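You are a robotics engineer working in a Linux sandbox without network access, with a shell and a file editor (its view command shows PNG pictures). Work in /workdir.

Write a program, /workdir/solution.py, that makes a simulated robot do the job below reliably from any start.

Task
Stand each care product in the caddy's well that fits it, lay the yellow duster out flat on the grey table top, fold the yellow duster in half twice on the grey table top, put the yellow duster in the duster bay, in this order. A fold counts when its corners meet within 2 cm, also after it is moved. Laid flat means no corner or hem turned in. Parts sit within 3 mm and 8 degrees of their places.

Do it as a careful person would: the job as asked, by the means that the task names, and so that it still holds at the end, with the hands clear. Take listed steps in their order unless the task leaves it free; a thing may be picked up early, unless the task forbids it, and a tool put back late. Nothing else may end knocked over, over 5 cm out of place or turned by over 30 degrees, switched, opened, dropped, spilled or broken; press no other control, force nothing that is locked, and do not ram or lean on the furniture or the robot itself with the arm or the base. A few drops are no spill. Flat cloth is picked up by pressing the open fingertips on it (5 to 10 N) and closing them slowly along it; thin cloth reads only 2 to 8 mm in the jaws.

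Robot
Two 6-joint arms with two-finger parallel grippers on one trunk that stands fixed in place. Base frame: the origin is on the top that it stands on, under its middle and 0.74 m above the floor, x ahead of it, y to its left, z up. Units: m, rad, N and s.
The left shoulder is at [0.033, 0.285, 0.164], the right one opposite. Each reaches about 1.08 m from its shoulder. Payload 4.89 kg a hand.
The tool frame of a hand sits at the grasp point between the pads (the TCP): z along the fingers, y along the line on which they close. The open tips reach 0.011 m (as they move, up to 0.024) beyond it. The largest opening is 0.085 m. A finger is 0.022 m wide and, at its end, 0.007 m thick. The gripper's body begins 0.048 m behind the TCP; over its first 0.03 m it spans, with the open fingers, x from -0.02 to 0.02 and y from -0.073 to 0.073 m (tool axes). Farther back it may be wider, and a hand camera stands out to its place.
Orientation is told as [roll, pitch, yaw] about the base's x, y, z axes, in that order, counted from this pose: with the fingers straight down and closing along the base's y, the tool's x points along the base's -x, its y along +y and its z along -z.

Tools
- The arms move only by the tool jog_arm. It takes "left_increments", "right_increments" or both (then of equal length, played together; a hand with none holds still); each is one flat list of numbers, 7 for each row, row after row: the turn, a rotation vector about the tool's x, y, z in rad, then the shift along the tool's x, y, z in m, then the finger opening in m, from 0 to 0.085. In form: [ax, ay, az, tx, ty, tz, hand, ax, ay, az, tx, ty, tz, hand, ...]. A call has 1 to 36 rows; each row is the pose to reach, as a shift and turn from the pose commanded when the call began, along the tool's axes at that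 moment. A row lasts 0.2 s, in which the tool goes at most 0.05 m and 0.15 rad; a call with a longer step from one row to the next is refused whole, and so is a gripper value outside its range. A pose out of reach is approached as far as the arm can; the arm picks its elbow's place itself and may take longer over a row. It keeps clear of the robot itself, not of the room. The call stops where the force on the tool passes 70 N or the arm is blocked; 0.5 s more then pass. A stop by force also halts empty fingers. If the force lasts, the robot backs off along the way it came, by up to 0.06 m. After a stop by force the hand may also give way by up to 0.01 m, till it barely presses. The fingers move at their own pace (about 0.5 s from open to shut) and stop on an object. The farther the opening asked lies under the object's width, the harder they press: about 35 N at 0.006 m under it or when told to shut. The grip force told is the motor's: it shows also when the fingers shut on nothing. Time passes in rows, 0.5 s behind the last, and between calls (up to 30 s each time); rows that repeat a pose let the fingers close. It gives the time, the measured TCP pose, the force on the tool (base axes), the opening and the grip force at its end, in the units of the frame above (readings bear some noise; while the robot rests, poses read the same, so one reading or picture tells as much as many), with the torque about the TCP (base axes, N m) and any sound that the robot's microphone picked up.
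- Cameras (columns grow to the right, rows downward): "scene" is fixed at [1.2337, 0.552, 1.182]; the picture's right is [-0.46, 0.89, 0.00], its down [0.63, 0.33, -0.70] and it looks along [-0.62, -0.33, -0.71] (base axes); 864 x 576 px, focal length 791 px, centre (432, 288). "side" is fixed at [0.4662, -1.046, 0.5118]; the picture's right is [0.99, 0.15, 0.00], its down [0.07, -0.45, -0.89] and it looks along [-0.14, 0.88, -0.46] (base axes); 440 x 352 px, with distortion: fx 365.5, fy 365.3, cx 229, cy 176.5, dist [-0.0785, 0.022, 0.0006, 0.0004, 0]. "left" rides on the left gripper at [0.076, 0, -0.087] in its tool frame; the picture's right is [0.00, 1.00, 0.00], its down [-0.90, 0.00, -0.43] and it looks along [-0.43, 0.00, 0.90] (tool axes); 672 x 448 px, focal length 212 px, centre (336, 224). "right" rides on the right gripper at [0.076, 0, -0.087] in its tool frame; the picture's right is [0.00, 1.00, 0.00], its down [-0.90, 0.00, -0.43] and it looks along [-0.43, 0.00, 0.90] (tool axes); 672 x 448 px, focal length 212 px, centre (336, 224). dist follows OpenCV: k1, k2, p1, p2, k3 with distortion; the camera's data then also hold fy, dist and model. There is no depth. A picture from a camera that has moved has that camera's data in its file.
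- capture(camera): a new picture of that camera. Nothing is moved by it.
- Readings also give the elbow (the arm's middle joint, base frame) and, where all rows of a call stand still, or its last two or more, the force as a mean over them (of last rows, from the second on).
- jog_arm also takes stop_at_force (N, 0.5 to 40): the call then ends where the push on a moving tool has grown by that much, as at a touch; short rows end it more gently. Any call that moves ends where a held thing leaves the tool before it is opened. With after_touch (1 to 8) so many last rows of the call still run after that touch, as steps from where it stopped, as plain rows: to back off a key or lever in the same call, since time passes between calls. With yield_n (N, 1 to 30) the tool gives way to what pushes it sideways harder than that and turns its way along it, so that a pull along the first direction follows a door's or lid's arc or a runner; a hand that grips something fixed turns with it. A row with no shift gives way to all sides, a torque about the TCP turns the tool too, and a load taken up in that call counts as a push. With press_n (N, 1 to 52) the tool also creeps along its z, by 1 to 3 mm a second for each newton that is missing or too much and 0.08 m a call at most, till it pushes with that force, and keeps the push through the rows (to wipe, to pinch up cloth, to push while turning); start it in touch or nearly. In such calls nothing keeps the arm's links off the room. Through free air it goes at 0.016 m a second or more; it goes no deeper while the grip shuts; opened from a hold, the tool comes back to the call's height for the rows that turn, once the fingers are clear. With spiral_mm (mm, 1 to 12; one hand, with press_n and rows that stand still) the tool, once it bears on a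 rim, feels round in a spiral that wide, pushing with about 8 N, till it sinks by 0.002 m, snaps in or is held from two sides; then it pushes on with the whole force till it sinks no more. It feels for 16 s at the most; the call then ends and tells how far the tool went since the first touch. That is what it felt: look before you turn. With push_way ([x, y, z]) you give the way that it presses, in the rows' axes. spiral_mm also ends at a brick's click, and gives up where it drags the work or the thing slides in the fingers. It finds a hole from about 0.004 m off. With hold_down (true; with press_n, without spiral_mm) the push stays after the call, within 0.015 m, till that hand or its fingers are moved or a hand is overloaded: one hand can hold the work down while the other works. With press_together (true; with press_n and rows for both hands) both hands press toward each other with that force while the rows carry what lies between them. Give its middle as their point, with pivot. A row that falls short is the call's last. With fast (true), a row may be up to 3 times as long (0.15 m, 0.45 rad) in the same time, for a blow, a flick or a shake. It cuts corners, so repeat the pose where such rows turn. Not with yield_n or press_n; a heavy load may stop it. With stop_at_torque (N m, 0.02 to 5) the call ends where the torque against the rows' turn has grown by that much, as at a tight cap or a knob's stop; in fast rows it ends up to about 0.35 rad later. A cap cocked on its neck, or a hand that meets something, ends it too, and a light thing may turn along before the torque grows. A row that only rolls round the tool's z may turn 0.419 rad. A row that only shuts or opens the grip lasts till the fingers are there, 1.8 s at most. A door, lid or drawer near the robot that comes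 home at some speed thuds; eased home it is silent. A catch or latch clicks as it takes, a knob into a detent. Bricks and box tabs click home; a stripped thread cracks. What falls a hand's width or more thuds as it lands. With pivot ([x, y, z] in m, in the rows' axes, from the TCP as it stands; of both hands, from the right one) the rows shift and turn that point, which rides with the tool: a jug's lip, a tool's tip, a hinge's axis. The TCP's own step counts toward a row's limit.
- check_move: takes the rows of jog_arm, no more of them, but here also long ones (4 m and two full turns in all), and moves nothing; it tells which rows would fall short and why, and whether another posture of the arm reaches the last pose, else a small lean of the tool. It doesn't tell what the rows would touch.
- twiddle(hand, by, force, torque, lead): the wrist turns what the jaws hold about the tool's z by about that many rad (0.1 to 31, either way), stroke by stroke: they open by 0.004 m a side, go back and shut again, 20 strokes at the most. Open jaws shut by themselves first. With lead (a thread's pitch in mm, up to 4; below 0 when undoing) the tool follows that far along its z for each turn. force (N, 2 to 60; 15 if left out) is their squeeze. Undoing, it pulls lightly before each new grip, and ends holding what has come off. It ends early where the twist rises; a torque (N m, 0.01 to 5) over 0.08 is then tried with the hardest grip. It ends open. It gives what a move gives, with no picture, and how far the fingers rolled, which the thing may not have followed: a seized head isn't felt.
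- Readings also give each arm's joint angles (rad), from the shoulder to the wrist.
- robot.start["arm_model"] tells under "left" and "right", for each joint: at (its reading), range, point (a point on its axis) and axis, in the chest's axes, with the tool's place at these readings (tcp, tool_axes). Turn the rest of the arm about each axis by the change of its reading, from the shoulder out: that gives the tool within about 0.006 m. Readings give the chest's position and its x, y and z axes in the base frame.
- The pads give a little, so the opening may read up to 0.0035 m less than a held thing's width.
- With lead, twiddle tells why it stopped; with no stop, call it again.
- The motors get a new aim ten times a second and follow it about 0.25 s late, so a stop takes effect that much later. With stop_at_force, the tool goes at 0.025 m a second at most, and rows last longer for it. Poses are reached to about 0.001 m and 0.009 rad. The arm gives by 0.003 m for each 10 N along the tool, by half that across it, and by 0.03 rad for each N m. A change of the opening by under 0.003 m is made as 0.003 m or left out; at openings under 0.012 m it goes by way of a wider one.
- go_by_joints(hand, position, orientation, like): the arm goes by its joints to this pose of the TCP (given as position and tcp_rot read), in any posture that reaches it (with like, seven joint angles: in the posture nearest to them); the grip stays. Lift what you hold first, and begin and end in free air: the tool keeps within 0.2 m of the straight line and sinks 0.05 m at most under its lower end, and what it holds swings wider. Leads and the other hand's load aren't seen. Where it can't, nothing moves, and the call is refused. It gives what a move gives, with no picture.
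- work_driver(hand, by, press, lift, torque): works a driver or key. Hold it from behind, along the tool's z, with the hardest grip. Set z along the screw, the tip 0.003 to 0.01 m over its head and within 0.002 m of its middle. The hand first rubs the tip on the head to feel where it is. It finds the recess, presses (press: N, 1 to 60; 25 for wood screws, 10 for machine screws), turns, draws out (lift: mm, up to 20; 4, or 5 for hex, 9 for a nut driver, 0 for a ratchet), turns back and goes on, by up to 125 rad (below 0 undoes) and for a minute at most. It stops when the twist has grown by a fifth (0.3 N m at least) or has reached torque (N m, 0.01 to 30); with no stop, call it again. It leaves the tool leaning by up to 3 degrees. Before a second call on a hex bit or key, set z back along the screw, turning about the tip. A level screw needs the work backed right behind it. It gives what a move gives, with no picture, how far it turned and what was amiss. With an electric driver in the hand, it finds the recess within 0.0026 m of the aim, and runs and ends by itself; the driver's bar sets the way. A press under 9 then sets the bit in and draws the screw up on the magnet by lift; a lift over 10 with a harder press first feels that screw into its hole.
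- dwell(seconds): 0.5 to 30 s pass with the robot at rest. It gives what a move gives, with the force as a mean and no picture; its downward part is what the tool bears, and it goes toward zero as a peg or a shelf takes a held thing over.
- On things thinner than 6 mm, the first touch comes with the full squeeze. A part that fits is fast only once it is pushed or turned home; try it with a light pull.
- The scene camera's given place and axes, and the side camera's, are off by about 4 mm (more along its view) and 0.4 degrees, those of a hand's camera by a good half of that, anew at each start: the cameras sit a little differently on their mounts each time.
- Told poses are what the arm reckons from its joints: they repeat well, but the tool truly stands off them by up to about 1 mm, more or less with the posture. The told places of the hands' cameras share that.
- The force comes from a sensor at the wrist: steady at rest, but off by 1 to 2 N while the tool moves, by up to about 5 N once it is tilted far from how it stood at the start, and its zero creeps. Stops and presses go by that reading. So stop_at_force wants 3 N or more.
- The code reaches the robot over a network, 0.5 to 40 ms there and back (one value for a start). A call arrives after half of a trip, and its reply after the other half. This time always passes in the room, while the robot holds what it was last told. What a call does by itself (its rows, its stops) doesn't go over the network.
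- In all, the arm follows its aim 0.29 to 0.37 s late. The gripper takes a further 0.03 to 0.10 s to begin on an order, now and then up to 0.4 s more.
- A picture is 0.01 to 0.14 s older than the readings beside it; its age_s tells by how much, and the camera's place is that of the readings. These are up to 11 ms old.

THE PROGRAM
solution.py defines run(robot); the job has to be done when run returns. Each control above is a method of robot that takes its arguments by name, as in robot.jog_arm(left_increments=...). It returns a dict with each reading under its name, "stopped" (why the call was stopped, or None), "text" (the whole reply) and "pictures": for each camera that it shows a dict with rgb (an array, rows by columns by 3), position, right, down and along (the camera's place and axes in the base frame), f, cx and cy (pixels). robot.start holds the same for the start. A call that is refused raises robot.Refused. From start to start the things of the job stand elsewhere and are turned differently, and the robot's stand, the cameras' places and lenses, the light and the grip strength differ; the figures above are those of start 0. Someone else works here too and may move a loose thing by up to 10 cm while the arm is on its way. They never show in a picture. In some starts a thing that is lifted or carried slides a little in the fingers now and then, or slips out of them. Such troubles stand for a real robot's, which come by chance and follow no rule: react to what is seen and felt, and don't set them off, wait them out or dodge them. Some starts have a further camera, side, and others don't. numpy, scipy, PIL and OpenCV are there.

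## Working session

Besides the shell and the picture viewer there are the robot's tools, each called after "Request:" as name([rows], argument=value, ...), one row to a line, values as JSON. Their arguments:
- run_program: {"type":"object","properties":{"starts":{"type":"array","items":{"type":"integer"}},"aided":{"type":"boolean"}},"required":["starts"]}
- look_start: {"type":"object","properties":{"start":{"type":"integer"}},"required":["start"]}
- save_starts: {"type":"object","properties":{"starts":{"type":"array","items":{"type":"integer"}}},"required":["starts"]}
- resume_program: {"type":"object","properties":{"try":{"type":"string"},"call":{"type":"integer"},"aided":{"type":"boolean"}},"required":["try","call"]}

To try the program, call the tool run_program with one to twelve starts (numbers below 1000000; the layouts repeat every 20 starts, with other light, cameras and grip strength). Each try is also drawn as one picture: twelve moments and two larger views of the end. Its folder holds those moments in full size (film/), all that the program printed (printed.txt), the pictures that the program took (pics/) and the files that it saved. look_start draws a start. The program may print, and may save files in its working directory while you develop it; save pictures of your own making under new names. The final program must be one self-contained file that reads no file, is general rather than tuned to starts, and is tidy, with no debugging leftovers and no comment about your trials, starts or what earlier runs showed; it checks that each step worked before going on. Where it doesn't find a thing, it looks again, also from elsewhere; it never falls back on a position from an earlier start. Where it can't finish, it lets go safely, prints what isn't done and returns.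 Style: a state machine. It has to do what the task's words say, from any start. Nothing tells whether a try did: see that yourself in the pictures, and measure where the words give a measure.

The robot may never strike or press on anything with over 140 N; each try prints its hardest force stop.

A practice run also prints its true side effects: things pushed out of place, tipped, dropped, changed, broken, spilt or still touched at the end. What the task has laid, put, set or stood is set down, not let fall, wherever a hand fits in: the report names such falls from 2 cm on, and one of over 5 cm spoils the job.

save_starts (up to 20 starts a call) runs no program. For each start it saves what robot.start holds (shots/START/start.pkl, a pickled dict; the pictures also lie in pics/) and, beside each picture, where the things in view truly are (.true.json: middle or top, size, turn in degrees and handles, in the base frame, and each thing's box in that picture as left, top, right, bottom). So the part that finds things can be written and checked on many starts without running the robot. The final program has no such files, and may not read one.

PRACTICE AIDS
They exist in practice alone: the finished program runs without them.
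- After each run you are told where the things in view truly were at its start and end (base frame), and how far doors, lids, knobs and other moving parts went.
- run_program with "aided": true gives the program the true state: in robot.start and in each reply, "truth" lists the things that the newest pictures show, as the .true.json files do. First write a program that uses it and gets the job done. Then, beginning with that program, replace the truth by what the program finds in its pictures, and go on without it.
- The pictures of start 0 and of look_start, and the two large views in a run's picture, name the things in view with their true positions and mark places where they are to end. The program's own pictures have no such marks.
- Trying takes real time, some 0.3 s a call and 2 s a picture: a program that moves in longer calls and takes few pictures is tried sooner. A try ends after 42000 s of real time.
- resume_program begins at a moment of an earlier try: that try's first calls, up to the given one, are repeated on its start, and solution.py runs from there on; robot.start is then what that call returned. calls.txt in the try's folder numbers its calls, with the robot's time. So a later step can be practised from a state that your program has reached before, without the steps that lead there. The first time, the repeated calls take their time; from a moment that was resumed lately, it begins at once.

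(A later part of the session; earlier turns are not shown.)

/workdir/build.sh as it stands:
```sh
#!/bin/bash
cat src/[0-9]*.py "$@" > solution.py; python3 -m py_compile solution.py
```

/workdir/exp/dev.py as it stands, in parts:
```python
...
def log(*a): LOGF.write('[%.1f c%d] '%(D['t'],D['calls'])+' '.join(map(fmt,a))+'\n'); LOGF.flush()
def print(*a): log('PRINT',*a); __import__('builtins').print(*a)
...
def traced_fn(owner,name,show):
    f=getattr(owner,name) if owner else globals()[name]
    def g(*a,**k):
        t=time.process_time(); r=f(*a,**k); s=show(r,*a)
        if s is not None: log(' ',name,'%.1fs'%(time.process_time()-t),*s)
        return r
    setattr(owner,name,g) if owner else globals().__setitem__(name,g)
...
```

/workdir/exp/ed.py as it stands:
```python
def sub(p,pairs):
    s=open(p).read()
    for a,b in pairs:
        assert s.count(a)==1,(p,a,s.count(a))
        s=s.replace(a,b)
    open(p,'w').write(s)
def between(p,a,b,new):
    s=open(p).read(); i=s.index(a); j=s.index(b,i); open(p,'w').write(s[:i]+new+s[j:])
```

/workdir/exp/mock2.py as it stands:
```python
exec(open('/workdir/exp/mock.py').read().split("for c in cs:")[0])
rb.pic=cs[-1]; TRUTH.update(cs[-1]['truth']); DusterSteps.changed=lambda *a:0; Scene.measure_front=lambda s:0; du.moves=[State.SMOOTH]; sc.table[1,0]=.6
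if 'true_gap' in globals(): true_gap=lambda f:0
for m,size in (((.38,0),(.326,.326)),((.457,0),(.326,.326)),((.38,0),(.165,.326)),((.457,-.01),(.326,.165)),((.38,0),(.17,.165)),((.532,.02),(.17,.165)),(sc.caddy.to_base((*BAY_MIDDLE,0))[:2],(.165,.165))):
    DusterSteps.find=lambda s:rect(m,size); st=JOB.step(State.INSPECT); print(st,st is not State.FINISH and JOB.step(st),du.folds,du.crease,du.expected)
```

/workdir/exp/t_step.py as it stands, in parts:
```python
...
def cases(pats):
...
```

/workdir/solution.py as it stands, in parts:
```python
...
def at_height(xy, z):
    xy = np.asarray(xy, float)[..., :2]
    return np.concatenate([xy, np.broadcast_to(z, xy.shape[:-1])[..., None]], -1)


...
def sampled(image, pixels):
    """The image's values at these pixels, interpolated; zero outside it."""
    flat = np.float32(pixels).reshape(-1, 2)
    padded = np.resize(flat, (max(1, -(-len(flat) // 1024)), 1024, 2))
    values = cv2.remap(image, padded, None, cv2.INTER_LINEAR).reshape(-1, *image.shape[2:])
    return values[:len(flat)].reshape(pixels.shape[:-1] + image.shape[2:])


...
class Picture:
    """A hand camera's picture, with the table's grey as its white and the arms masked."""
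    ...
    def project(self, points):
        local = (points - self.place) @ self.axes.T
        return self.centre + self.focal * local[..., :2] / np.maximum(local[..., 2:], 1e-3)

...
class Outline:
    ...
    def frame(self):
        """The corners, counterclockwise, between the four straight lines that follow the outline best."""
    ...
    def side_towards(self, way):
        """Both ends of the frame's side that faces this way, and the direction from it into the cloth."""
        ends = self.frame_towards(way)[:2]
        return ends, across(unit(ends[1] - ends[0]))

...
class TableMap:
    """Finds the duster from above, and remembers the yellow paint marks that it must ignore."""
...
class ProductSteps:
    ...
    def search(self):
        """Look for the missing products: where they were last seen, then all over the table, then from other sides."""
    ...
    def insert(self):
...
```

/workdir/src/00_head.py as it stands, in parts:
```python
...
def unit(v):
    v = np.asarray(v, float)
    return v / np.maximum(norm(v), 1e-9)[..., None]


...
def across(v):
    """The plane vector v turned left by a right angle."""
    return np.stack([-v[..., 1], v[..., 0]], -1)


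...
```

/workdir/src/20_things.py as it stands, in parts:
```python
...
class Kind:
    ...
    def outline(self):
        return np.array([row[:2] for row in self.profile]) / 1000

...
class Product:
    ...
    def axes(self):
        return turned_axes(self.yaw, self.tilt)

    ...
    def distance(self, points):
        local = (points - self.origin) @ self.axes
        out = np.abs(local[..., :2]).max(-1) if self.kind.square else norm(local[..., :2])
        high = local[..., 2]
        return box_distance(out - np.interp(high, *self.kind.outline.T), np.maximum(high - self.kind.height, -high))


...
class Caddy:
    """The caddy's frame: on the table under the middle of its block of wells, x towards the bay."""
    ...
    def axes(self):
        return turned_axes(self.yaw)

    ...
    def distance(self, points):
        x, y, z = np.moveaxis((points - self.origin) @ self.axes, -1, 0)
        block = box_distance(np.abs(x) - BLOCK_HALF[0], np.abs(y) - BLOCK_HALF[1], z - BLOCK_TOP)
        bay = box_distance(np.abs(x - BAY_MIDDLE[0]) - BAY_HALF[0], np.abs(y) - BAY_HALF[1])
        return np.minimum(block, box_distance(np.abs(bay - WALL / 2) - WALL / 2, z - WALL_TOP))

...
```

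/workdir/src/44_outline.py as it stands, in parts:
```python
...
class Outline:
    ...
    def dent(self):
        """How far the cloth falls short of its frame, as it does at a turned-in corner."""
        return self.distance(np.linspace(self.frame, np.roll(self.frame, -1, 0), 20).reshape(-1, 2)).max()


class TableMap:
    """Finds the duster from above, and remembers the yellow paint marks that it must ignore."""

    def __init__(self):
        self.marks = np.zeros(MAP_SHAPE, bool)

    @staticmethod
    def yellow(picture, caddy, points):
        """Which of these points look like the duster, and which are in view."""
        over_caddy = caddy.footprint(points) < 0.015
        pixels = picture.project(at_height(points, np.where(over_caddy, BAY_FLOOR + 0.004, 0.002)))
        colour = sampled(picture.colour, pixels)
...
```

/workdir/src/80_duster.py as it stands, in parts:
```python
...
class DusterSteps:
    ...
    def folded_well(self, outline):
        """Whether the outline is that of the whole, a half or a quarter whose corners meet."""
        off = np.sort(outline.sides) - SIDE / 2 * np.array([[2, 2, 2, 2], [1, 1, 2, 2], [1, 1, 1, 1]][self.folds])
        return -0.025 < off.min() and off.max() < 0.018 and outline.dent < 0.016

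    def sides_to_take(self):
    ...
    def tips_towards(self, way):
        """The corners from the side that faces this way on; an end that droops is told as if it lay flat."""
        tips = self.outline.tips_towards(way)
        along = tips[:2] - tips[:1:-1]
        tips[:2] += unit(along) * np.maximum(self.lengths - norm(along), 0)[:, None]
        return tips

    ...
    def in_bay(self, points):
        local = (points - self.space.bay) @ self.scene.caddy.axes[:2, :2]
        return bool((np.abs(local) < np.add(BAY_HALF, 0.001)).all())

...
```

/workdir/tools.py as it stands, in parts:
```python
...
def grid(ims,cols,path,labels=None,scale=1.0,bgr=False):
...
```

```bash
cd /workdir; cat src/40_pictures.py; cat tools.py | head -60; ./build.sh; cat > exp/t_prof.py <<'E'
import sys; sys.path.insert(0,'/workdir'); sys.path.insert(0,'/workdir/exp')
from t_step import *
import solution as S
from solution import *
import matplotlib
E
python3 -c "import matplotlib; print(matplotlib.__version__)"; ls exp
```

```text
# ---------------------------------------------------------------- pictures


def sampled(image, pixels):
    """The image's values at these pixels, interpolated; zero outside it."""
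    flat = np.float32(pixels).reshape(-1, 2)
    padded = np.resize(flat, (max(1, -(-len(flat) // 1024)), 1024, 2))
    values = cv2.remap(image, padded, None, cv2.INTER_LINEAR).reshape(-1, *image.shape[2:])
    return values[:len(flat)].reshape(pixels.shape[:-1] + image.shape[2:])


def blurred(image, sigma):
    return cv2.GaussianBlur(image, (0, 0), sigma)


class Picture:
    """A hand camera's picture, with the table's grey as its white and the arms masked."""

    def __init__(self, shot, arms, mount=np.zeros(6)):
        self.shot = shot
        self.focal, self.centre = shot["f"], np.array([shot["cx"], shot["cy"]]) - 0.5
        self.remount(mount)
        rgb = np.asarray(shot["rgb"], np.float32) + 2
        size = rgb.shape[1::-1]
        pixels = np.stack(np.meshgrid(*(np.arange(1.5, n, 4) for n in size)), -1)
        ranges = self.free_ranges(self.rays(pixels), arms)
        self.nearness = cv2.resize(1 / ranges, size)
        self.free = np.float32(self.nearness < 0.25)
        self.colour = rgb / self.table_grey(rgb[2::4, 2::4], self.on_plane(pixels, 0.0), np.isinf(ranges))

    def remount(self, mount):
        """Set the camera's place and axes, corrected by a turn and a shift in its own frame."""
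        told = np.array([self.shot[key] for key in ("right", "down", "along")])
        self.axes = Rotation.from_rotvec(mount[:3]).as_matrix() @ told
        self.place = self.shot["position"] + mount[3:] @ told

    def free_ranges(self, rays, balls):
        """How far each ray goes before it meets one of the balls."""
        centres, radii = balls[0] - self.place, balls[1]
        ahead = (dot(centres, centres) - radii ** 2 > 0.02 ** 2) & (centres @ self.axes[2] > 0)
        centres, radii = np.float32(centres[ahead]), np.float32(radii[ahead])
        met = np.float32(rays) @ centres.T > np.sqrt(dot(centres, centres) - radii ** 2)
        return np.where(met, norm(centres) - radii, np.inf).min(-1, initial=np.inf)

    @staticmethod
    def table_grey(rgb, places, free):
        dull = rgb.min(-1) > 0.68 * rgb.max(-1)
        near = (np.abs(places[..., 0] - 0.28) < 0.25) & (np.abs(places[..., 1]) < 0.55)
        samples = rgb[free & dull & near & (rgb.mean(-1) > 60)]
        return np.median(samples if len(samples) > 200 else rgb[free], 0)

    def project(self, points):
        local = (points - self.place) @ self.axes.T
        return self.centre + self.focal * local[..., :2] / np.maximum(local[..., 2:], 1e-3)

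    def rays(self, pixels):
        return unit(at_height((pixels - self.centre) / self.focal, 1.0) @ self.axes)

    def on_plane(self, pixels, z):
        rays = self.rays(pixels)
        return self.place + rays * ((self.place[2] - z) / np.maximum(-rays[..., 2:], 1e-3))

    def sees(self, pixels):
        return sampled(self.free, pixels) > 0.99

    def shows(self, points):
        """Which points lie in the picture with no arm in front of them."""
        pixels = self.project(points)
        inside = ((pixels > 0) & (pixels < np.subtract(self.free.shape[::-1], 1))).all(-1)
        return inside & (sampled(self.nearness, pixels) * norm(points - self.place) < 0.9)

    @cached_property
    def tints(self):
        """log(red / green), log(blue / green) and log(green) for each pixel."""
        red, green, blue = np.moveaxis(np.log(blurred(self.colour, 0.7) + 0.02), -1, 0)
        return np.dstack([red - green, blue - green, green])

    @cached_property
    def slopes(self):
        """How fast brightness and colour change across and down the picture, in shade as in light."""
        smooth = blurred(self.colour, 0.7)
        level = blurred(self.colour, 2.0) + 0.08
        slopes = []
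        for order in ((1, 0), (0, 1)):
            slope = cv2.Scharr(smooth, cv2.CV_32F, *order) / (32 * level)
            grey = slope.mean(-1, keepdims=True)
            slopes.append(grey + 2.0 * (slope - grey))
        return slopes

    @cached_property
    def grain(self):
        """The edges as a field: twice their direction, with a length of one where they are clear."""
        x, y = self.slopes
        field = np.dstack([dot(y, y) - dot(x, x), -2 * dot(x, y)])
        return blurred(field / (dot(x, x) + dot(y, y) + 0.004)[..., None], 0.8)


def yellowness(colour):
    """Near 0 for the table, up to 0.3 for oak, over 0.4 for the duster."""
    return 1 - colour[..., 2] / np.maximum(colour[..., :2].min(-1), 0.05)


import pickle, glob, json, cv2, numpy as np, os, sys
def load(run, pat='*'):
    out=[]
    for f in sorted(glob.glob(f'{run}/pics/{pat}.json')):
        if 'true' in f: continue
        c=json.load(open(f))
        for k in ('position','right','down','along'): c[k]=np.array(c[k])
        c['rgb']=cv2.imread(f[:-5]+'.png')[:,:,::-1].copy(); c['name']=os.path.basename(f)[:-5]
        out.append(c)
    return out
def grid(ims,cols,path,labels=None,scale=1.0,bgr=False):
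    ims=[(i if i.ndim==3 else cv2.cvtColor(i.astype('u1'),cv2.COLOR_GRAY2BGR)) for i in ims]
    ims=[np.ascontiguousarray(i if bgr else i[:,:,::-1]).copy() for i in ims]
    if scale!=1: ims=[cv2.resize(i,None,fx=scale,fy=scale,interpolation=cv2.INTER_AREA if scale<1 else cv2.INTER_CUBIC) for i in ims]
    h=max(i.shape[0] for i in ims); w=max(i.shape[1] for i in ims)
    rows=(len(ims)+cols-1)//cols
    G=np.zeros((rows*h,cols*w,3),'u1')
    for k,i in enumerate(ims):
        if labels: cv2.putText(i,str(labels[k]),(4,16),0,.5,(0,0,255),1,cv2.LINE_AA)
        G[k//cols*h:k//cols*h+i.shape[0],k%cols*w:k%cols*w+i.shape[1]]=i
    cv2.imwrite(path,G)
if __name__=='__main__':
    run=sorted(glob.glob('runs/'+sys.argv[1]+'*'))[0]
    sel=sys.argv[2] if len(sys.argv)>2 else '*'
    cs=[c for s in sel.split(',') for c in load(run,s)]
    cs=[c for c in cs if not c['name'].startswith('000') or sel!='*']
    cs.sort(key=lambda c:c['name'])
    sc=float(sys.argv[3]) if len(sys.argv)>3 else 1; cols=int(sys.argv[4]) if len(sys.argv)>4 else 3
    ims=[c['rgb'] if c['rgb'].shape[1]==672 else cv2.resize(c['rgb'],(672,448),interpolation=cv2.INTER_AREA) for c in cs]
    grid(ims,cols,'v/g.png',[c['name'] for c in cs],sc)
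def proj(c,P):
    Q=np.asarray(P,float)-c['position']; z=Q@c['along']
    return np.stack([c['cx']+c['f']*(Q@c['right'])/z-.5,c['cy']+c['f']*(Q@c['down'])/z-.5],-1)
def rect(c,x0,x1,y0,y1,z,res):
    X,Y=np.meshgrid(np.arange(x0,x1,res),np.arange(y0,y1,res),indexing='ij')
    uv=proj(c,np.stack([X,Y,0*X+z],-1)).astype('f4')
    return cv2.remap(c['rgb'],uv[...,0],uv[...,1],cv2.INTER_CUBIC)
def caps(run,pat='*'):
    out=[]
    for f in sorted(glob.glob(f'{run}/cap_*_{pat}.pkl')):
        c=pickle.load(open(f,'rb')); c['rgb']=cv2.imdecode(c['png'],1)[:,:,::-1].copy(); c['file']=f; out.append(c)
    return out
CAP
base0.py
c1.py
c2.py
cdev.py
d62.py
dev.py
e1.py
e2.py
e3.py
ed.py
f1.py
f2.py
foldlog.py
m1.py
m2.py
mk_states.py
mock.py
mock2.py
mounts.pkl
out.sh
queue.txt
res.py
states_008.pkl
story.py
stow2.py
t_arch.py
t_arch2.py
t_b18.py
t_cadgeo.py
t_cal.py
t_cloth.py
t_col.py
t_dbl.py
t_edge.py
t_edge2.py
t_edge3.py
t_elbow.py
t_f1.py
t_f2.py
t_find.py
t_fitpairs.py
t_flat.py
t_fo.py
t_front.py
t_gap.py
t_held.py
t_held2.py
t_held3.py
t_heldlog.py
t_hue.py
t_lean.py
t_lying.py
t_notch.py
t_pairs.py
t_plan.py
t_ply.py
t_policy.py
t_prof.py
t_review.py
t_route.py
t_short.py
t_slides.py
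t_st.py
t_st2.py
t_step.py
t_stow.py
t_table.py
t_tip.py
t_two.py
t_ways.py
t_x5.py
v8.py
x1.py
x10.py
x11.py
x12.py
x13.py
x14.py
x15.py
x16.py
x17.py
x18.py
x19.py
x2.py
x20.py
x21.py
x22.py
x3.py
x4.py
x5.py
x6.py
x7.py
x8.py
x9.py
xlib.pyTraceback (most recent call last):
  File "<string>", line 1, in <module>
    import matplotlib; print(matplotlib.__version__)
    ^^^^^^^^^^^^^^^^^
ModuleNotFoundError: No module named 'matplotlib'
```

```bash
cd /workdir; cat exp/t_ply.py; sed -n 1,233p src/20_things.py | grep -n "class \|def \|^[A-Z_, ]* = "
```

```text
import glob,re,sys,numpy as np
pats=sys.argv[1:] or ['08[0-9]']
for run in sorted(sum((glob.glob('runs/%s_*'%p) for p in pats),[])):
    last=None; c1=c2=None; out=[]; stage=0
    for l in open(run+'/log.txt'):
        m=re.search(r'FOLDED\? (\d) (\w+) gap (\d+) .*?(\[\[.*\]\])',l)
        if m:
            last=np.array(eval(m[4])); f=int(m[1])
            if f==0: c1=c2=None
            if f==1 and c1 is not None and stage!=1:
                stage=1; a=last[c1]; b=last[~c1]; a=a[np.argsort(a[:,1])]; b=b[np.argsort(b[:,1])]
                out.append('F1 g%s top-bottom %s'%(m[3],(a-b).tolist()))
            if f==2 and c1 is not None and c2 is not None and stage in (1,3):
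                order=[np.flatnonzero((c1==a)&(c2==b))[0] for a,b in ((0,0),(1,0),(1,1),(0,1))]
                d=(last[order]-last[order[0]])[1:]
                if stage==3: d=d[:,[1,0,2]]*(1,-1,1)
                side=np.sign(last[0,1]-(-15)) if stage==1 else side
                out.append('%s g%s%s side %+d %s'%('F2' if stage==1 else 'BAY',m[3],'' if m[2]=='True' else '!',side,d.tolist())); stage=2
        if 'RESULT fold 0 laid' in l: c1=last[:,0]>last[:,0].mean(); stage=0
        if 'RESULT fold 1 laid' in l: c2=last[:,0]>last[:,0].mean(); stage=1
        if 'RESULT stow 2 laid' in l: stage=3
    if out: print(run[5:],' | '.join(out))
5:class Wire:
16:    def of(cls, pieces):
21:    def shown(self, eyes):
26:def line(a, b, first, second, sharp=True, step=0.004):
33:def ring(middle, radius, square, first, second, sharp=True, step=0.004):
45:class Kind:
55:    def outline(self):
59:    def height(self):
63:    def radius(self):
67:    def width(self):
71:    def faces(self):
77:    def wire(self):
92:    def skin(self):
109:COLOURS = {
122:KINDS = (
141:BLOCK_HALF, BLOCK_TOP, WELL_FLOOR = (0.06, 0.11), 0.0275, 0.006
142:BAY_MIDDLE, BAY_HALF, BAY_FLOOR = (0.162, 0.0), (0.102, 0.104), 0.006
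143:WALL, WALL_TOP = 0.006, 0.0345
146:def turned_axes(yaw, tilt=0.0):
151:class Product:
159:    def axes(self):
163:    def wire(self):
167:    def upright(self):
171:    def middle(self):
174:    def point(self, height):
177:    def distance(self, points):
184:def caddy_wire():
199:class Caddy:
206:    def axes(self):
209:    def to_base(self, points):
212:    def seat(self, kind):
215:    def distance(self, points):
221:    def footprint(self, points):
228:def room_gap(balls, things):
```

```bash
cd /workdir; sed -n 196,233p src/20_things.py; cat > exp/t_prof.py <<'E'
import sys; sys.path.insert(0,'/workdir'); sys.path.insert(0,'/workdir/exp')
from t_step import *
from solution import *
def caddy_of(run):
    o=None
    for l in open(run+'/log.txt'):
        m=re.search(r'refit_caddy \S+ True (\[.*?\]) (\S+)',l)
        if m: o=(np.array(eval(m[1])),float(m[2]))
    return Caddy(*o)
def setup(n,c):
    run='runs/'+n.split('#')[0].replace('_','_start')
    cad=caddy_of(run); p=Picture(c,c['arms'],c['mount']); o=TableMap().outline(p,cad)
    return cad,p,o
if __name__=='__main__':
  ims=[];lab=[]
  for n,g,c in cases(sys.argv[1:]):
    cad,p,o=setup(n,c)
    way=-cad.axes[:2,1]
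    ends,inw=o.side_towards(way)
    depth=np.arange(-0.01,0.08,0.001); sh=np.linspace(0.12,0.88,40)
    pts=ends[0]+sh[:,None,None]*(ends[1]-ends[0])+depth[None,:,None]*inw
    col=sampled(p.colour,p.project(at_height(pts,0.012)))[...,:2].mean(-1)
    L=np.log(col); L-=np.median(L[:,60:])
    G=ndimage.gaussian_filter(L,(3,1.2),order=(0,1))
    im=np.hstack([np.clip(128+L*600,0,255),np.clip(128+G*4000,0,255)]).astype('u1')
    im=cv2.resize(im,None,fx=2.4,fy=4,interpolation=cv2.INTER_NEAREST); im=cv2.cvtColor(im,cv2.COLOR_GRAY2RGB)
    ims.append(im); lab.append('%s g%d'%(n,g))
    print(n,g,(o.sides*1000).round(), 'len',round(np.ptp(o.frame@way)*1000), 'eye',((p.place[:2]-o.middle)@cad.axes[:2,:2]*1000).round(), p.place[2].round(2))
  tools.grid(ims,3,'v/g.png',lab)
E
python3 exp/t_prof.py 083 084
```

```text
@dataclass
class Caddy:
    """The caddy's frame: on the table under the middle of its block of wells, x towards the bay."""
    origin: np.ndarray
    yaw: float
    wire = caddy_wire()

    @cached_property
    def axes(self):
        return turned_axes(self.yaw)

    def to_base(self, points):
        return self.origin + np.asarray(points) @ self.axes.T

    def seat(self, kind):
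        return Product(kind, self.to_base([*kind.well, WELL_FLOOR]), self.yaw)

    def distance(self, points):
        x, y, z = np.moveaxis((points - self.origin) @ self.axes, -1, 0)
        block = box_distance(np.abs(x) - BLOCK_HALF[0], np.abs(y) - BLOCK_HALF[1], z - BLOCK_TOP)
        bay = box_distance(np.abs(x - BAY_MIDDLE[0]) - BAY_HALF[0], np.abs(y) - BAY_HALF[1])
        return np.minimum(block, box_distance(np.abs(bay - WALL / 2) - WALL / 2, z - WALL_TOP))

    def footprint(self, points):
        """How far points lie outside the caddy, seen from above."""
        x, y, _ = np.moveaxis((at_height(points, 0.0) - self.origin) @ self.axes, -1, 0)
        front = BAY_MIDDLE[0] + BAY_HALF[0] + WALL
        return box_distance(np.maximum(x - front, -BLOCK_HALF[0] - x), np.abs(y) - BLOCK_HALF[1])


def room_gap(balls, things):
    centres, radii = balls
    gaps = [(thing.distance(centres) - radii).min(-1) for thing in things]
    return np.minimum.reduce(gaps + [np.full(centres.shape[:-2], 1.0)])


083_23#85 15 [157. 173. 170. 159.] len 181 eye [-57.  40.] 0.31
083_24#86 13 [165. 166. 169. 167.] len 176 eye [-60.  49.] 0.32
083_27#83 12 [168. 166. 166. 167.] len 172 eye [-59.  48.] 0.32
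083_33#82 11 [171. 167. 169. 164.] len 180 eye [-55.  48.] 0.32
083_36#92 33 [180. 162. 184. 163.] len 183 eye [-62.  64.] 0.32
083_38#85 19 [160. 171. 171. 158.] len 171 eye [-55.  46.] 0.32
084_40#86 84 [178. 207. 175. 174.] len 185 eye [-64.  66.] 0.32
084_40#122 27 [166. 174. 164. 159.] len 175 eye [-55.  51.] 0.33
084_41#79 28 [162. 164. 191. 170.] len 191 eye [-70.  64.] 0.32
084_41#115 30 [155. 197. 175. 174.] len 196 eye [-61.  62.] 0.32
084_42#96 22 [168. 166. 170. 144.] len 166 eye [-60.  36.] 0.31
084_46#77 42 [151. 166. 190. 182.] len 228 eye [-72.  48.] 0.32
084_46#127 27 [158. 162. 163. 172.] len 166 eye [-52.  40.] 0.32
084_48#78 28 [172. 173. 160. 171.] len 182 eye [-66.  46.] 0.32
084_49#84 26 [163. 187. 170. 174.] len 187 eye [-56.  59.] 0.31
084_50#126 34 [170. 165. 191. 170.] len 191 eye [-62.  62.] 0.32
084_51#95 17 [156. 173. 168. 154.] len 167 eye [-54.  42.] 0.32
084_52#117 28 [166. 168. 164. 169.] len 178 eye [-63.  47.] 0.32
```

View /workdir/v/g.png

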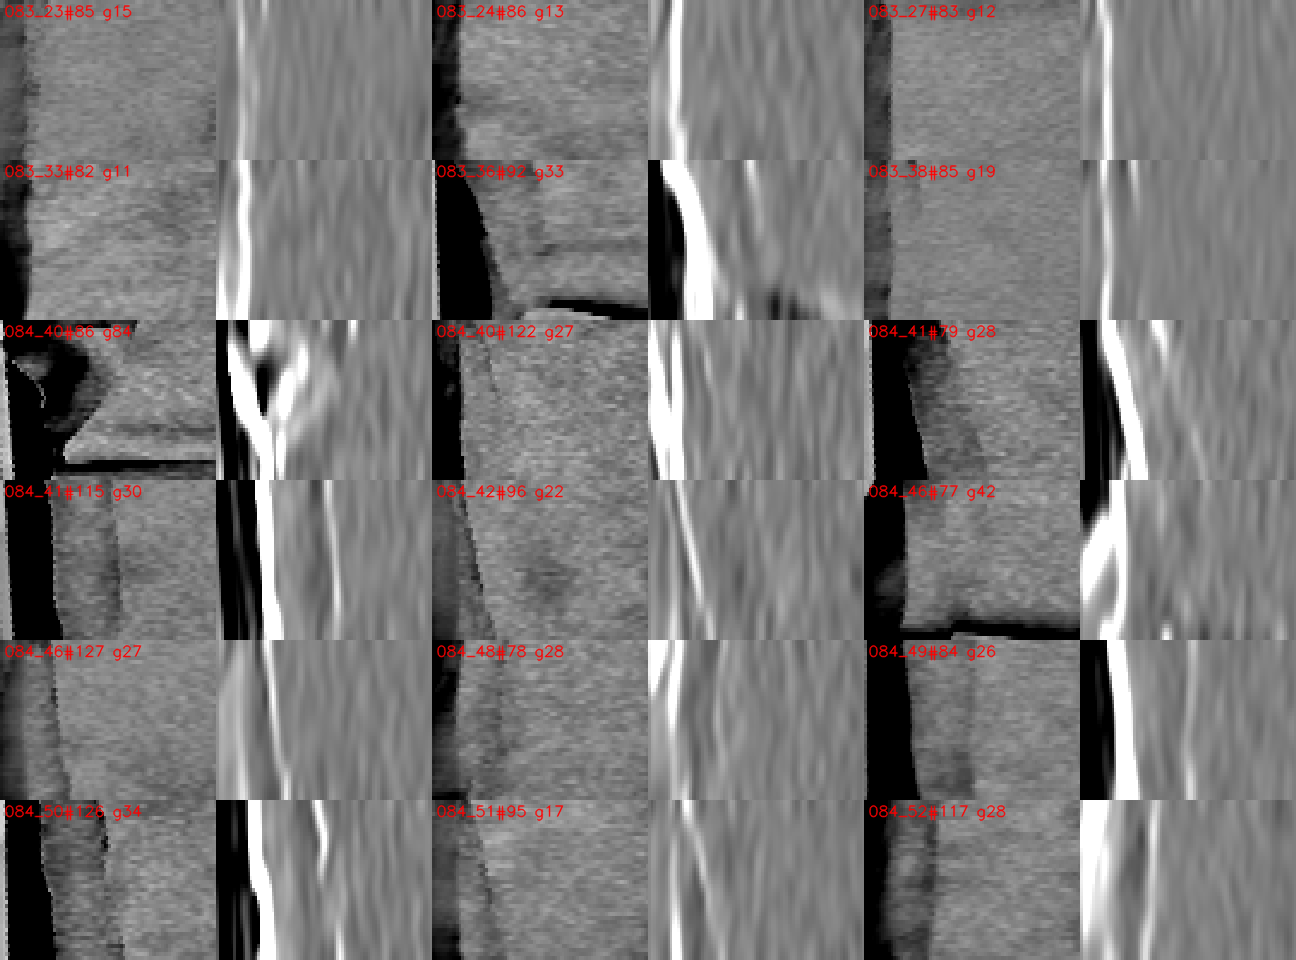

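```bash
cd /workdir; python3 exp/t_ply.py 083 084; cat > exp/t_prof2.py <<'E'
import sys; sys.path.insert(0,'/workdir'); sys.path.insert(0,'/workdir/exp')
from t_prof import *
def step(p,o,way):
    ends=o.tips_towards(way)[:2]; inw=across(unit(ends[1]-ends[0]))
    depth=np.arange(-0.01,0.06,0.001); sh=np.linspace(0.1,0.9,33)
    pts=ends[0]+sh[:,None,None]*(ends[1]-ends[0])+depth[None,:,None]*inw
    L=np.log(sampled(p.colour,p.project(at_height(pts,0.01)))[...,:2].mean(-1)+.02)
    G=ndimage.gaussian_filter(L,(1.5,1.2),order=(0,1))
    d=o.distance(pts.reshape(-1,2)).reshape(G.shape)
    G[d>-0.006]=0
    a,b=np.meshgrid(np.arange(0,46),np.arange(0,46),indexing='ij')
    idx=np.round(10+a[...,None]+(b-a)[...,None]*sh).astype(int)
    V=G[np.arange(33),idx]
    sc=np.clip(V,-.012,.012).mean(-1); sc[np.abs(a-b)>30]=0
    i=np.unravel_index(sc.argmax(),sc.shape)
    far=np.where(np.maximum(a,b)>=22,sc,0); j=np.unravel_index(far.argmax(),sc.shape)
    return 'best %s %.1f  far %s %.1f'%(list(map(int,i)),sc[i]*1000,list(map(int,j)),far[j]*1000)
for n,g,c in cases(sys.argv[1:]):
    cad,p,o=setup(n,c)
    print(n,g,step(p,o,-cad.axes[:2,1]))
E
python3 exp/t_prof2.py 083 084
```

```text
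083_start23 F1 g7 top-bottom [[7, 0, 1], [5, 2, 1]] | F2 g11 side -1 [[-2, 4, 1], [-4, 10, 2], [-1, 4, 3]] | BAY g15 side -1 [[-2, 2, 1], [-8, 12, 2], [-2, 12, 5]]
083_start24 F1 g12 top-bottom [[0, 2, 6], [4, 11, -2]] | F2 g16 side -1 [[-10, 4, -2], [-14, 7, -1], [-9, 8, 5]] | BAY g13 side -1 [[-6, 3, 0], [-10, 8, 1], [-4, 11, 6]]
083_start27 F1 g12 top-bottom [[6, 7, 4], [7, 2, 9]] | F2 g10 side -1 [[-3, 8, 6], [4, 6, 6], [2, 0, 9]] | BAY g12 side -1 [[-4, 5, 4], [0, 3, 5], [0, -4, 10]]
083_start33 F1 g13 top-bottom [[12, -2, -3], [6, 0, 1]] | F2 g14 side +1 [[-1, -12, -2], [-2, -8, 0], [2, -4, 9]] | BAY g11 side +1 [[-4, -10, -2], [-4, -6, 0], [-1, -5, 6]]
083_start36 F1 g8 top-bottom [[7, 0, 4], [5, 1, -1]] | F2 g17 side +1 [[0, -7, 2], [0, -14, 10], [5, -8, 8]] | BAY g33! side +1 [[0, -7, 3], [0, -16, 5], [28, -3, -6]]
083_start38 F1 g8 top-bottom [[8, -1, 0], [-1, -1, 6]] | F2 g11 side -1 [[3, -2, 3], [-2, 7, 3], [5, 0, 8]] | BAY g19 side -1 [[-2, 0, 3], [-9, 12, 3], [9, 7, 5]]
084_start40 F1 g2 top-bottom [[-1, -1, 2], [1, 2, 1]] | F2 g9 side +1 [[-1, 0, 1], [-5, 0, 3], [3, 3, 5]] | BAY g84! side +1 [[0, 2, 3], [0, -1, 8], [52, 56, -26]] | F1 g5 top-bottom [[-2, -1, 4], [5, 0, 2]] | F2 g13 side -1 [[0, 5, 2], [-5, 3, 3], [5, 5, 11]] | BAY g27 side -1 [[-1, 3, 1], [-3, 2, 3], [22, -3, 12]]
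084_start41 F1 g8 top-bottom [[7, -2, 2], [-1, 0, 2]] | F2 g12 side -1 [[1, -1, 2], [-3, 7, 3], [6, -1, 3]] | BAY g28! side -1 [[-1, -1, 2], [17, 5, 3], [27, 0, 5]] | F1 g4 top-bottom [[3, -2, 2], [1, 2, 3]] | F2 g15 side -1 [[-1, 0, 2], [6, 3, 3], [9, 1, 12]] | BAY g30! side -1 [[-1, 0, 3], [23, 5, 3], [27, 5, 13]]
084_start42 F1 g6 top-bottom [[3, -2, 0], [3, -3, 4]] | F2 g12 side -1 [[3, 4, 5], [1, 8, 7], [8, 5, 7]] | BAY g22 side -1 [[12, -2, 5], [15, -3, 7], [21, -5, 6]]
084_start46 F1 g10 top-bottom [[3, 1, 2], [3, -2, 9]] | F2 g9 side +1 [[2, -3, 1], [5, -5, 3], [7, -4, 4]] | BAY g42! side +1 [[0, -1, 2], [14, 1, -3], [30, 27, -7]] | F1 g18 top-bottom [[-4, 2, 4], [11, -10, 11]] | F2 g21 side -1 [[10, 11, 11], [1, 7, 19], [6, 9, 18]] | BAY g27 side -1 [[24, 7, 10], [20, 4, 15], [21, 8, 15]]
084_start48 F1 g6 top-bottom [[0, 6, 0], [1, -3, 2]] | F2 g8 side +1 [[6, -1, 1], [0, -5, 2], [7, -3, 3]] | BAY g28 side +1 [[23, -2, -2], [20, -6, -1], [27, -6, 1]]
084_start49 F1 g7 top-bottom [[6, -3, 1], [-2, -2, 1]] | F2 g11 side -1 [[2, -2, 1], [-2, 8, 4], [4, 5, 4]] | BAY g26! side -1 [[1, 0, 4], [19, 12, 6], [23, 10, 6]]
084_start50 F1 g6 top-bottom [[6, 1, 0], [-1, -5, 1]] | F2 g10 side -1 [[3, -2, 1], [2, 8, 4], [5, 3, 4]] | F1 g7 top-bottom [[4, -1, 1], [5, -3, 3]] | F2 g15 side -1 [[2, 5, 2], [3, 7, 5], [10, 2, 11]] | BAY g34! side -1 [[0, 3, 2], [23, 1, 6], [33, -3, 9]]
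084_start51 F1 g3 top-bottom [[0, -2, 2], [1, 2, 1]] | F2 g9 side +1 [[-2, 1, 1], [-6, -3, 6], [-2, -2, 7]] | BAY g17 side +1 [[-1, -1, 1], [-1, -12, 9], [6, -11, 11]]
084_start52 F1 g12 top-bottom [[7, 6, 7], [3, -2, 2]] | F2 g11 side +1 [[2, -5, 2], [6, -4, 5], [8, -3, 7]] | BAY g28 side +1 [[18, -6, 2], [23, -4, 7], [26, -4, 9]]
083_23#85 15 best [8, 6] 3.9  far [6, 23] 3.1
083_24#86 13 best [18, 0] 2.2  far [20, 22] 1.8
083_27#83 12 best [10, 11] 1.2  far [45, 16] 0.8
083_33#82 11 best [22, 35] 2.0  far [22, 35] 2.0
083_36#92 33 best [3, 29] 11.2  far [3, 29] 11.2
083_38#85 19 best [12, 16] 4.7  far [9, 22] 4.0
084_40#86 84 best [26, 13] 10.5  far [26, 13] 10.5
084_40#122 27 best [9, 25] 6.7  far [9, 25] 6.7
084_41#79 28 best [25, 44] 10.6  far [25, 44] 10.6
084_41#115 30 best [44, 37] 11.5  far [44, 37] 11.5
084_42#96 22 best [2, 16] 8.5  far [34, 45] 3.7
084_46#77 42 best [22, 40] 4.7  far [22, 40] 4.7
084_46#127 27 best [6, 18] 11.8  far [5, 22] 7.9
084_48#78 28 best [18, 16] 7.7  far [26, 14] 5.8
084_49#84 26 best [6, 7] 11.3  far [43, 25] 9.9
084_50#126 34 best [8, 9] 10.5  far [34, 33] 9.1
084_51#95 17 best [5, 16] 11.1  far [2, 22] 6.4
084_52#117 28 best [19, 16] 12.0  far [22, 14] 11.9
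```

```bash
cd /workdir; cat > exp/e4.py <<'E'
import sys; sys.path.insert(0,'/workdir/exp')
from ed import *
sub('src/44_outline.py',[('''        return self.distance(np.linspace(self.frame, np.roll(self.frame, -1, 0), 20).reshape(-1, 2)).max()
''','''        return self.distance(np.linspace(self.frame, np.roll(self.frame, -1, 0), 20).reshape(-1, 2)).max()

    def stepped(self, picture, way):
        """Whether the edge of an upper layer shows as a straight line too far inside the side that faces this way."""
        start, end = self.tips_towards(way)[:2]
        shares, depths = np.linspace(0.1, 0.9, 33), np.arange(50) * 0.001
        points = start + shares[:, None, None] * (end - start) + depths[:, None] * across(unit(end - start))
        light = np.log(sampled(picture.colour, picture.project(at_height(points, 0.01)))[..., :2].mean(-1) + 0.02)
        rise = np.clip(ndimage.gaussian_filter(light, (1.5, 1.2), order=(0, 1)), -0.012, 0.012)
        rise[self.distance(points.reshape(-1, 2)).reshape(rise.shape) > -0.006] = 0
        lines = [np.round(a + shares * (b - a)).astype(int) for a, b in np.ndindex(46, 46)
                 if max(a, b) >= 22 and abs(a - b) <= 30]
        return rise[np.arange(len(shares)), lines].mean(1).max() > 0.0055
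''')])
sub('src/80_duster.py',[('''        return -0.025 < off.min() and off.max() < 0.018 and outline.dent < 0.016
''','''        if self.folds == 2 and self.in_bay(outline.middle) and outline.stepped(self.scene.recent[-1], -self.crease):
            return False
        return -0.025 < off.min() and off.max() < 0.018 and outline.dent < 0.016
''')])
E
python3 exp/e4.py; ./build.sh; cat > exp/t_prof3.py <<'E'
import sys; sys.path.insert(0,'/workdir'); sys.path.insert(0,'/workdir/exp')
from t_prof import *
for n,g,c in cases(sys.argv[1:]):
    cad,p,o=setup(n,c)
    print(n,g,o.stepped(p,-cad.axes[:2,1]))
E
python3 exp/t_prof3.py 083 084; cat >> exp/dev.py <<'E'
traced_fn(Outline,'stepped',lambda r,*a:(r,))
E
./build.sh exp/dev.py; PYTHONPATH=$PYTHONPATH:/workdir timeout 500 python3 exp/mock2.py 2>&1 | tail -20; cat exp/CAP
```

```text
083_23#85 15 False
083_24#86 13 False
083_27#83 12 False
083_33#82 11 False
083_36#92 33 True
083_38#85 19 False
084_40#86 84 True
084_40#122 27 True
084_41#79 28 True
084_41#115 30 True
084_42#96 22 False
084_46#77 42 False
084_46#127 27 True
084_48#78 28 True
084_49#84 26 True
084_50#126 34 True
084_51#95 17 True
084_52#117 28 True
State.SLIDE State.INSPECT 0 [0. 0.] [ 4.61000000e-01 -6.24500451e-17]
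State.FOLD State.INSPECT 1 [ 1. -0.] [0.36509319 0.00435694]
State.SLIDE State.INSPECT 1 [ 6.123234e-17 -1.000000e+00] [ 0.4585 -0.015 ]
State.FOLD State.INSPECT 2 [ 1. -0.] [ 0.36864716 -0.00975   ]
State.SLIDE State.INSPECT 2 [1. 0.] [0.536 0.02 ]
State.STOW State.INSPECT 2 [0. 1.] [0.44104652 0.4870656 ]
The duster does not lie true, so it is opened again.
State.HANG State.INSPECT None [0. 1.] [ 0.395 -0.217]
760
```

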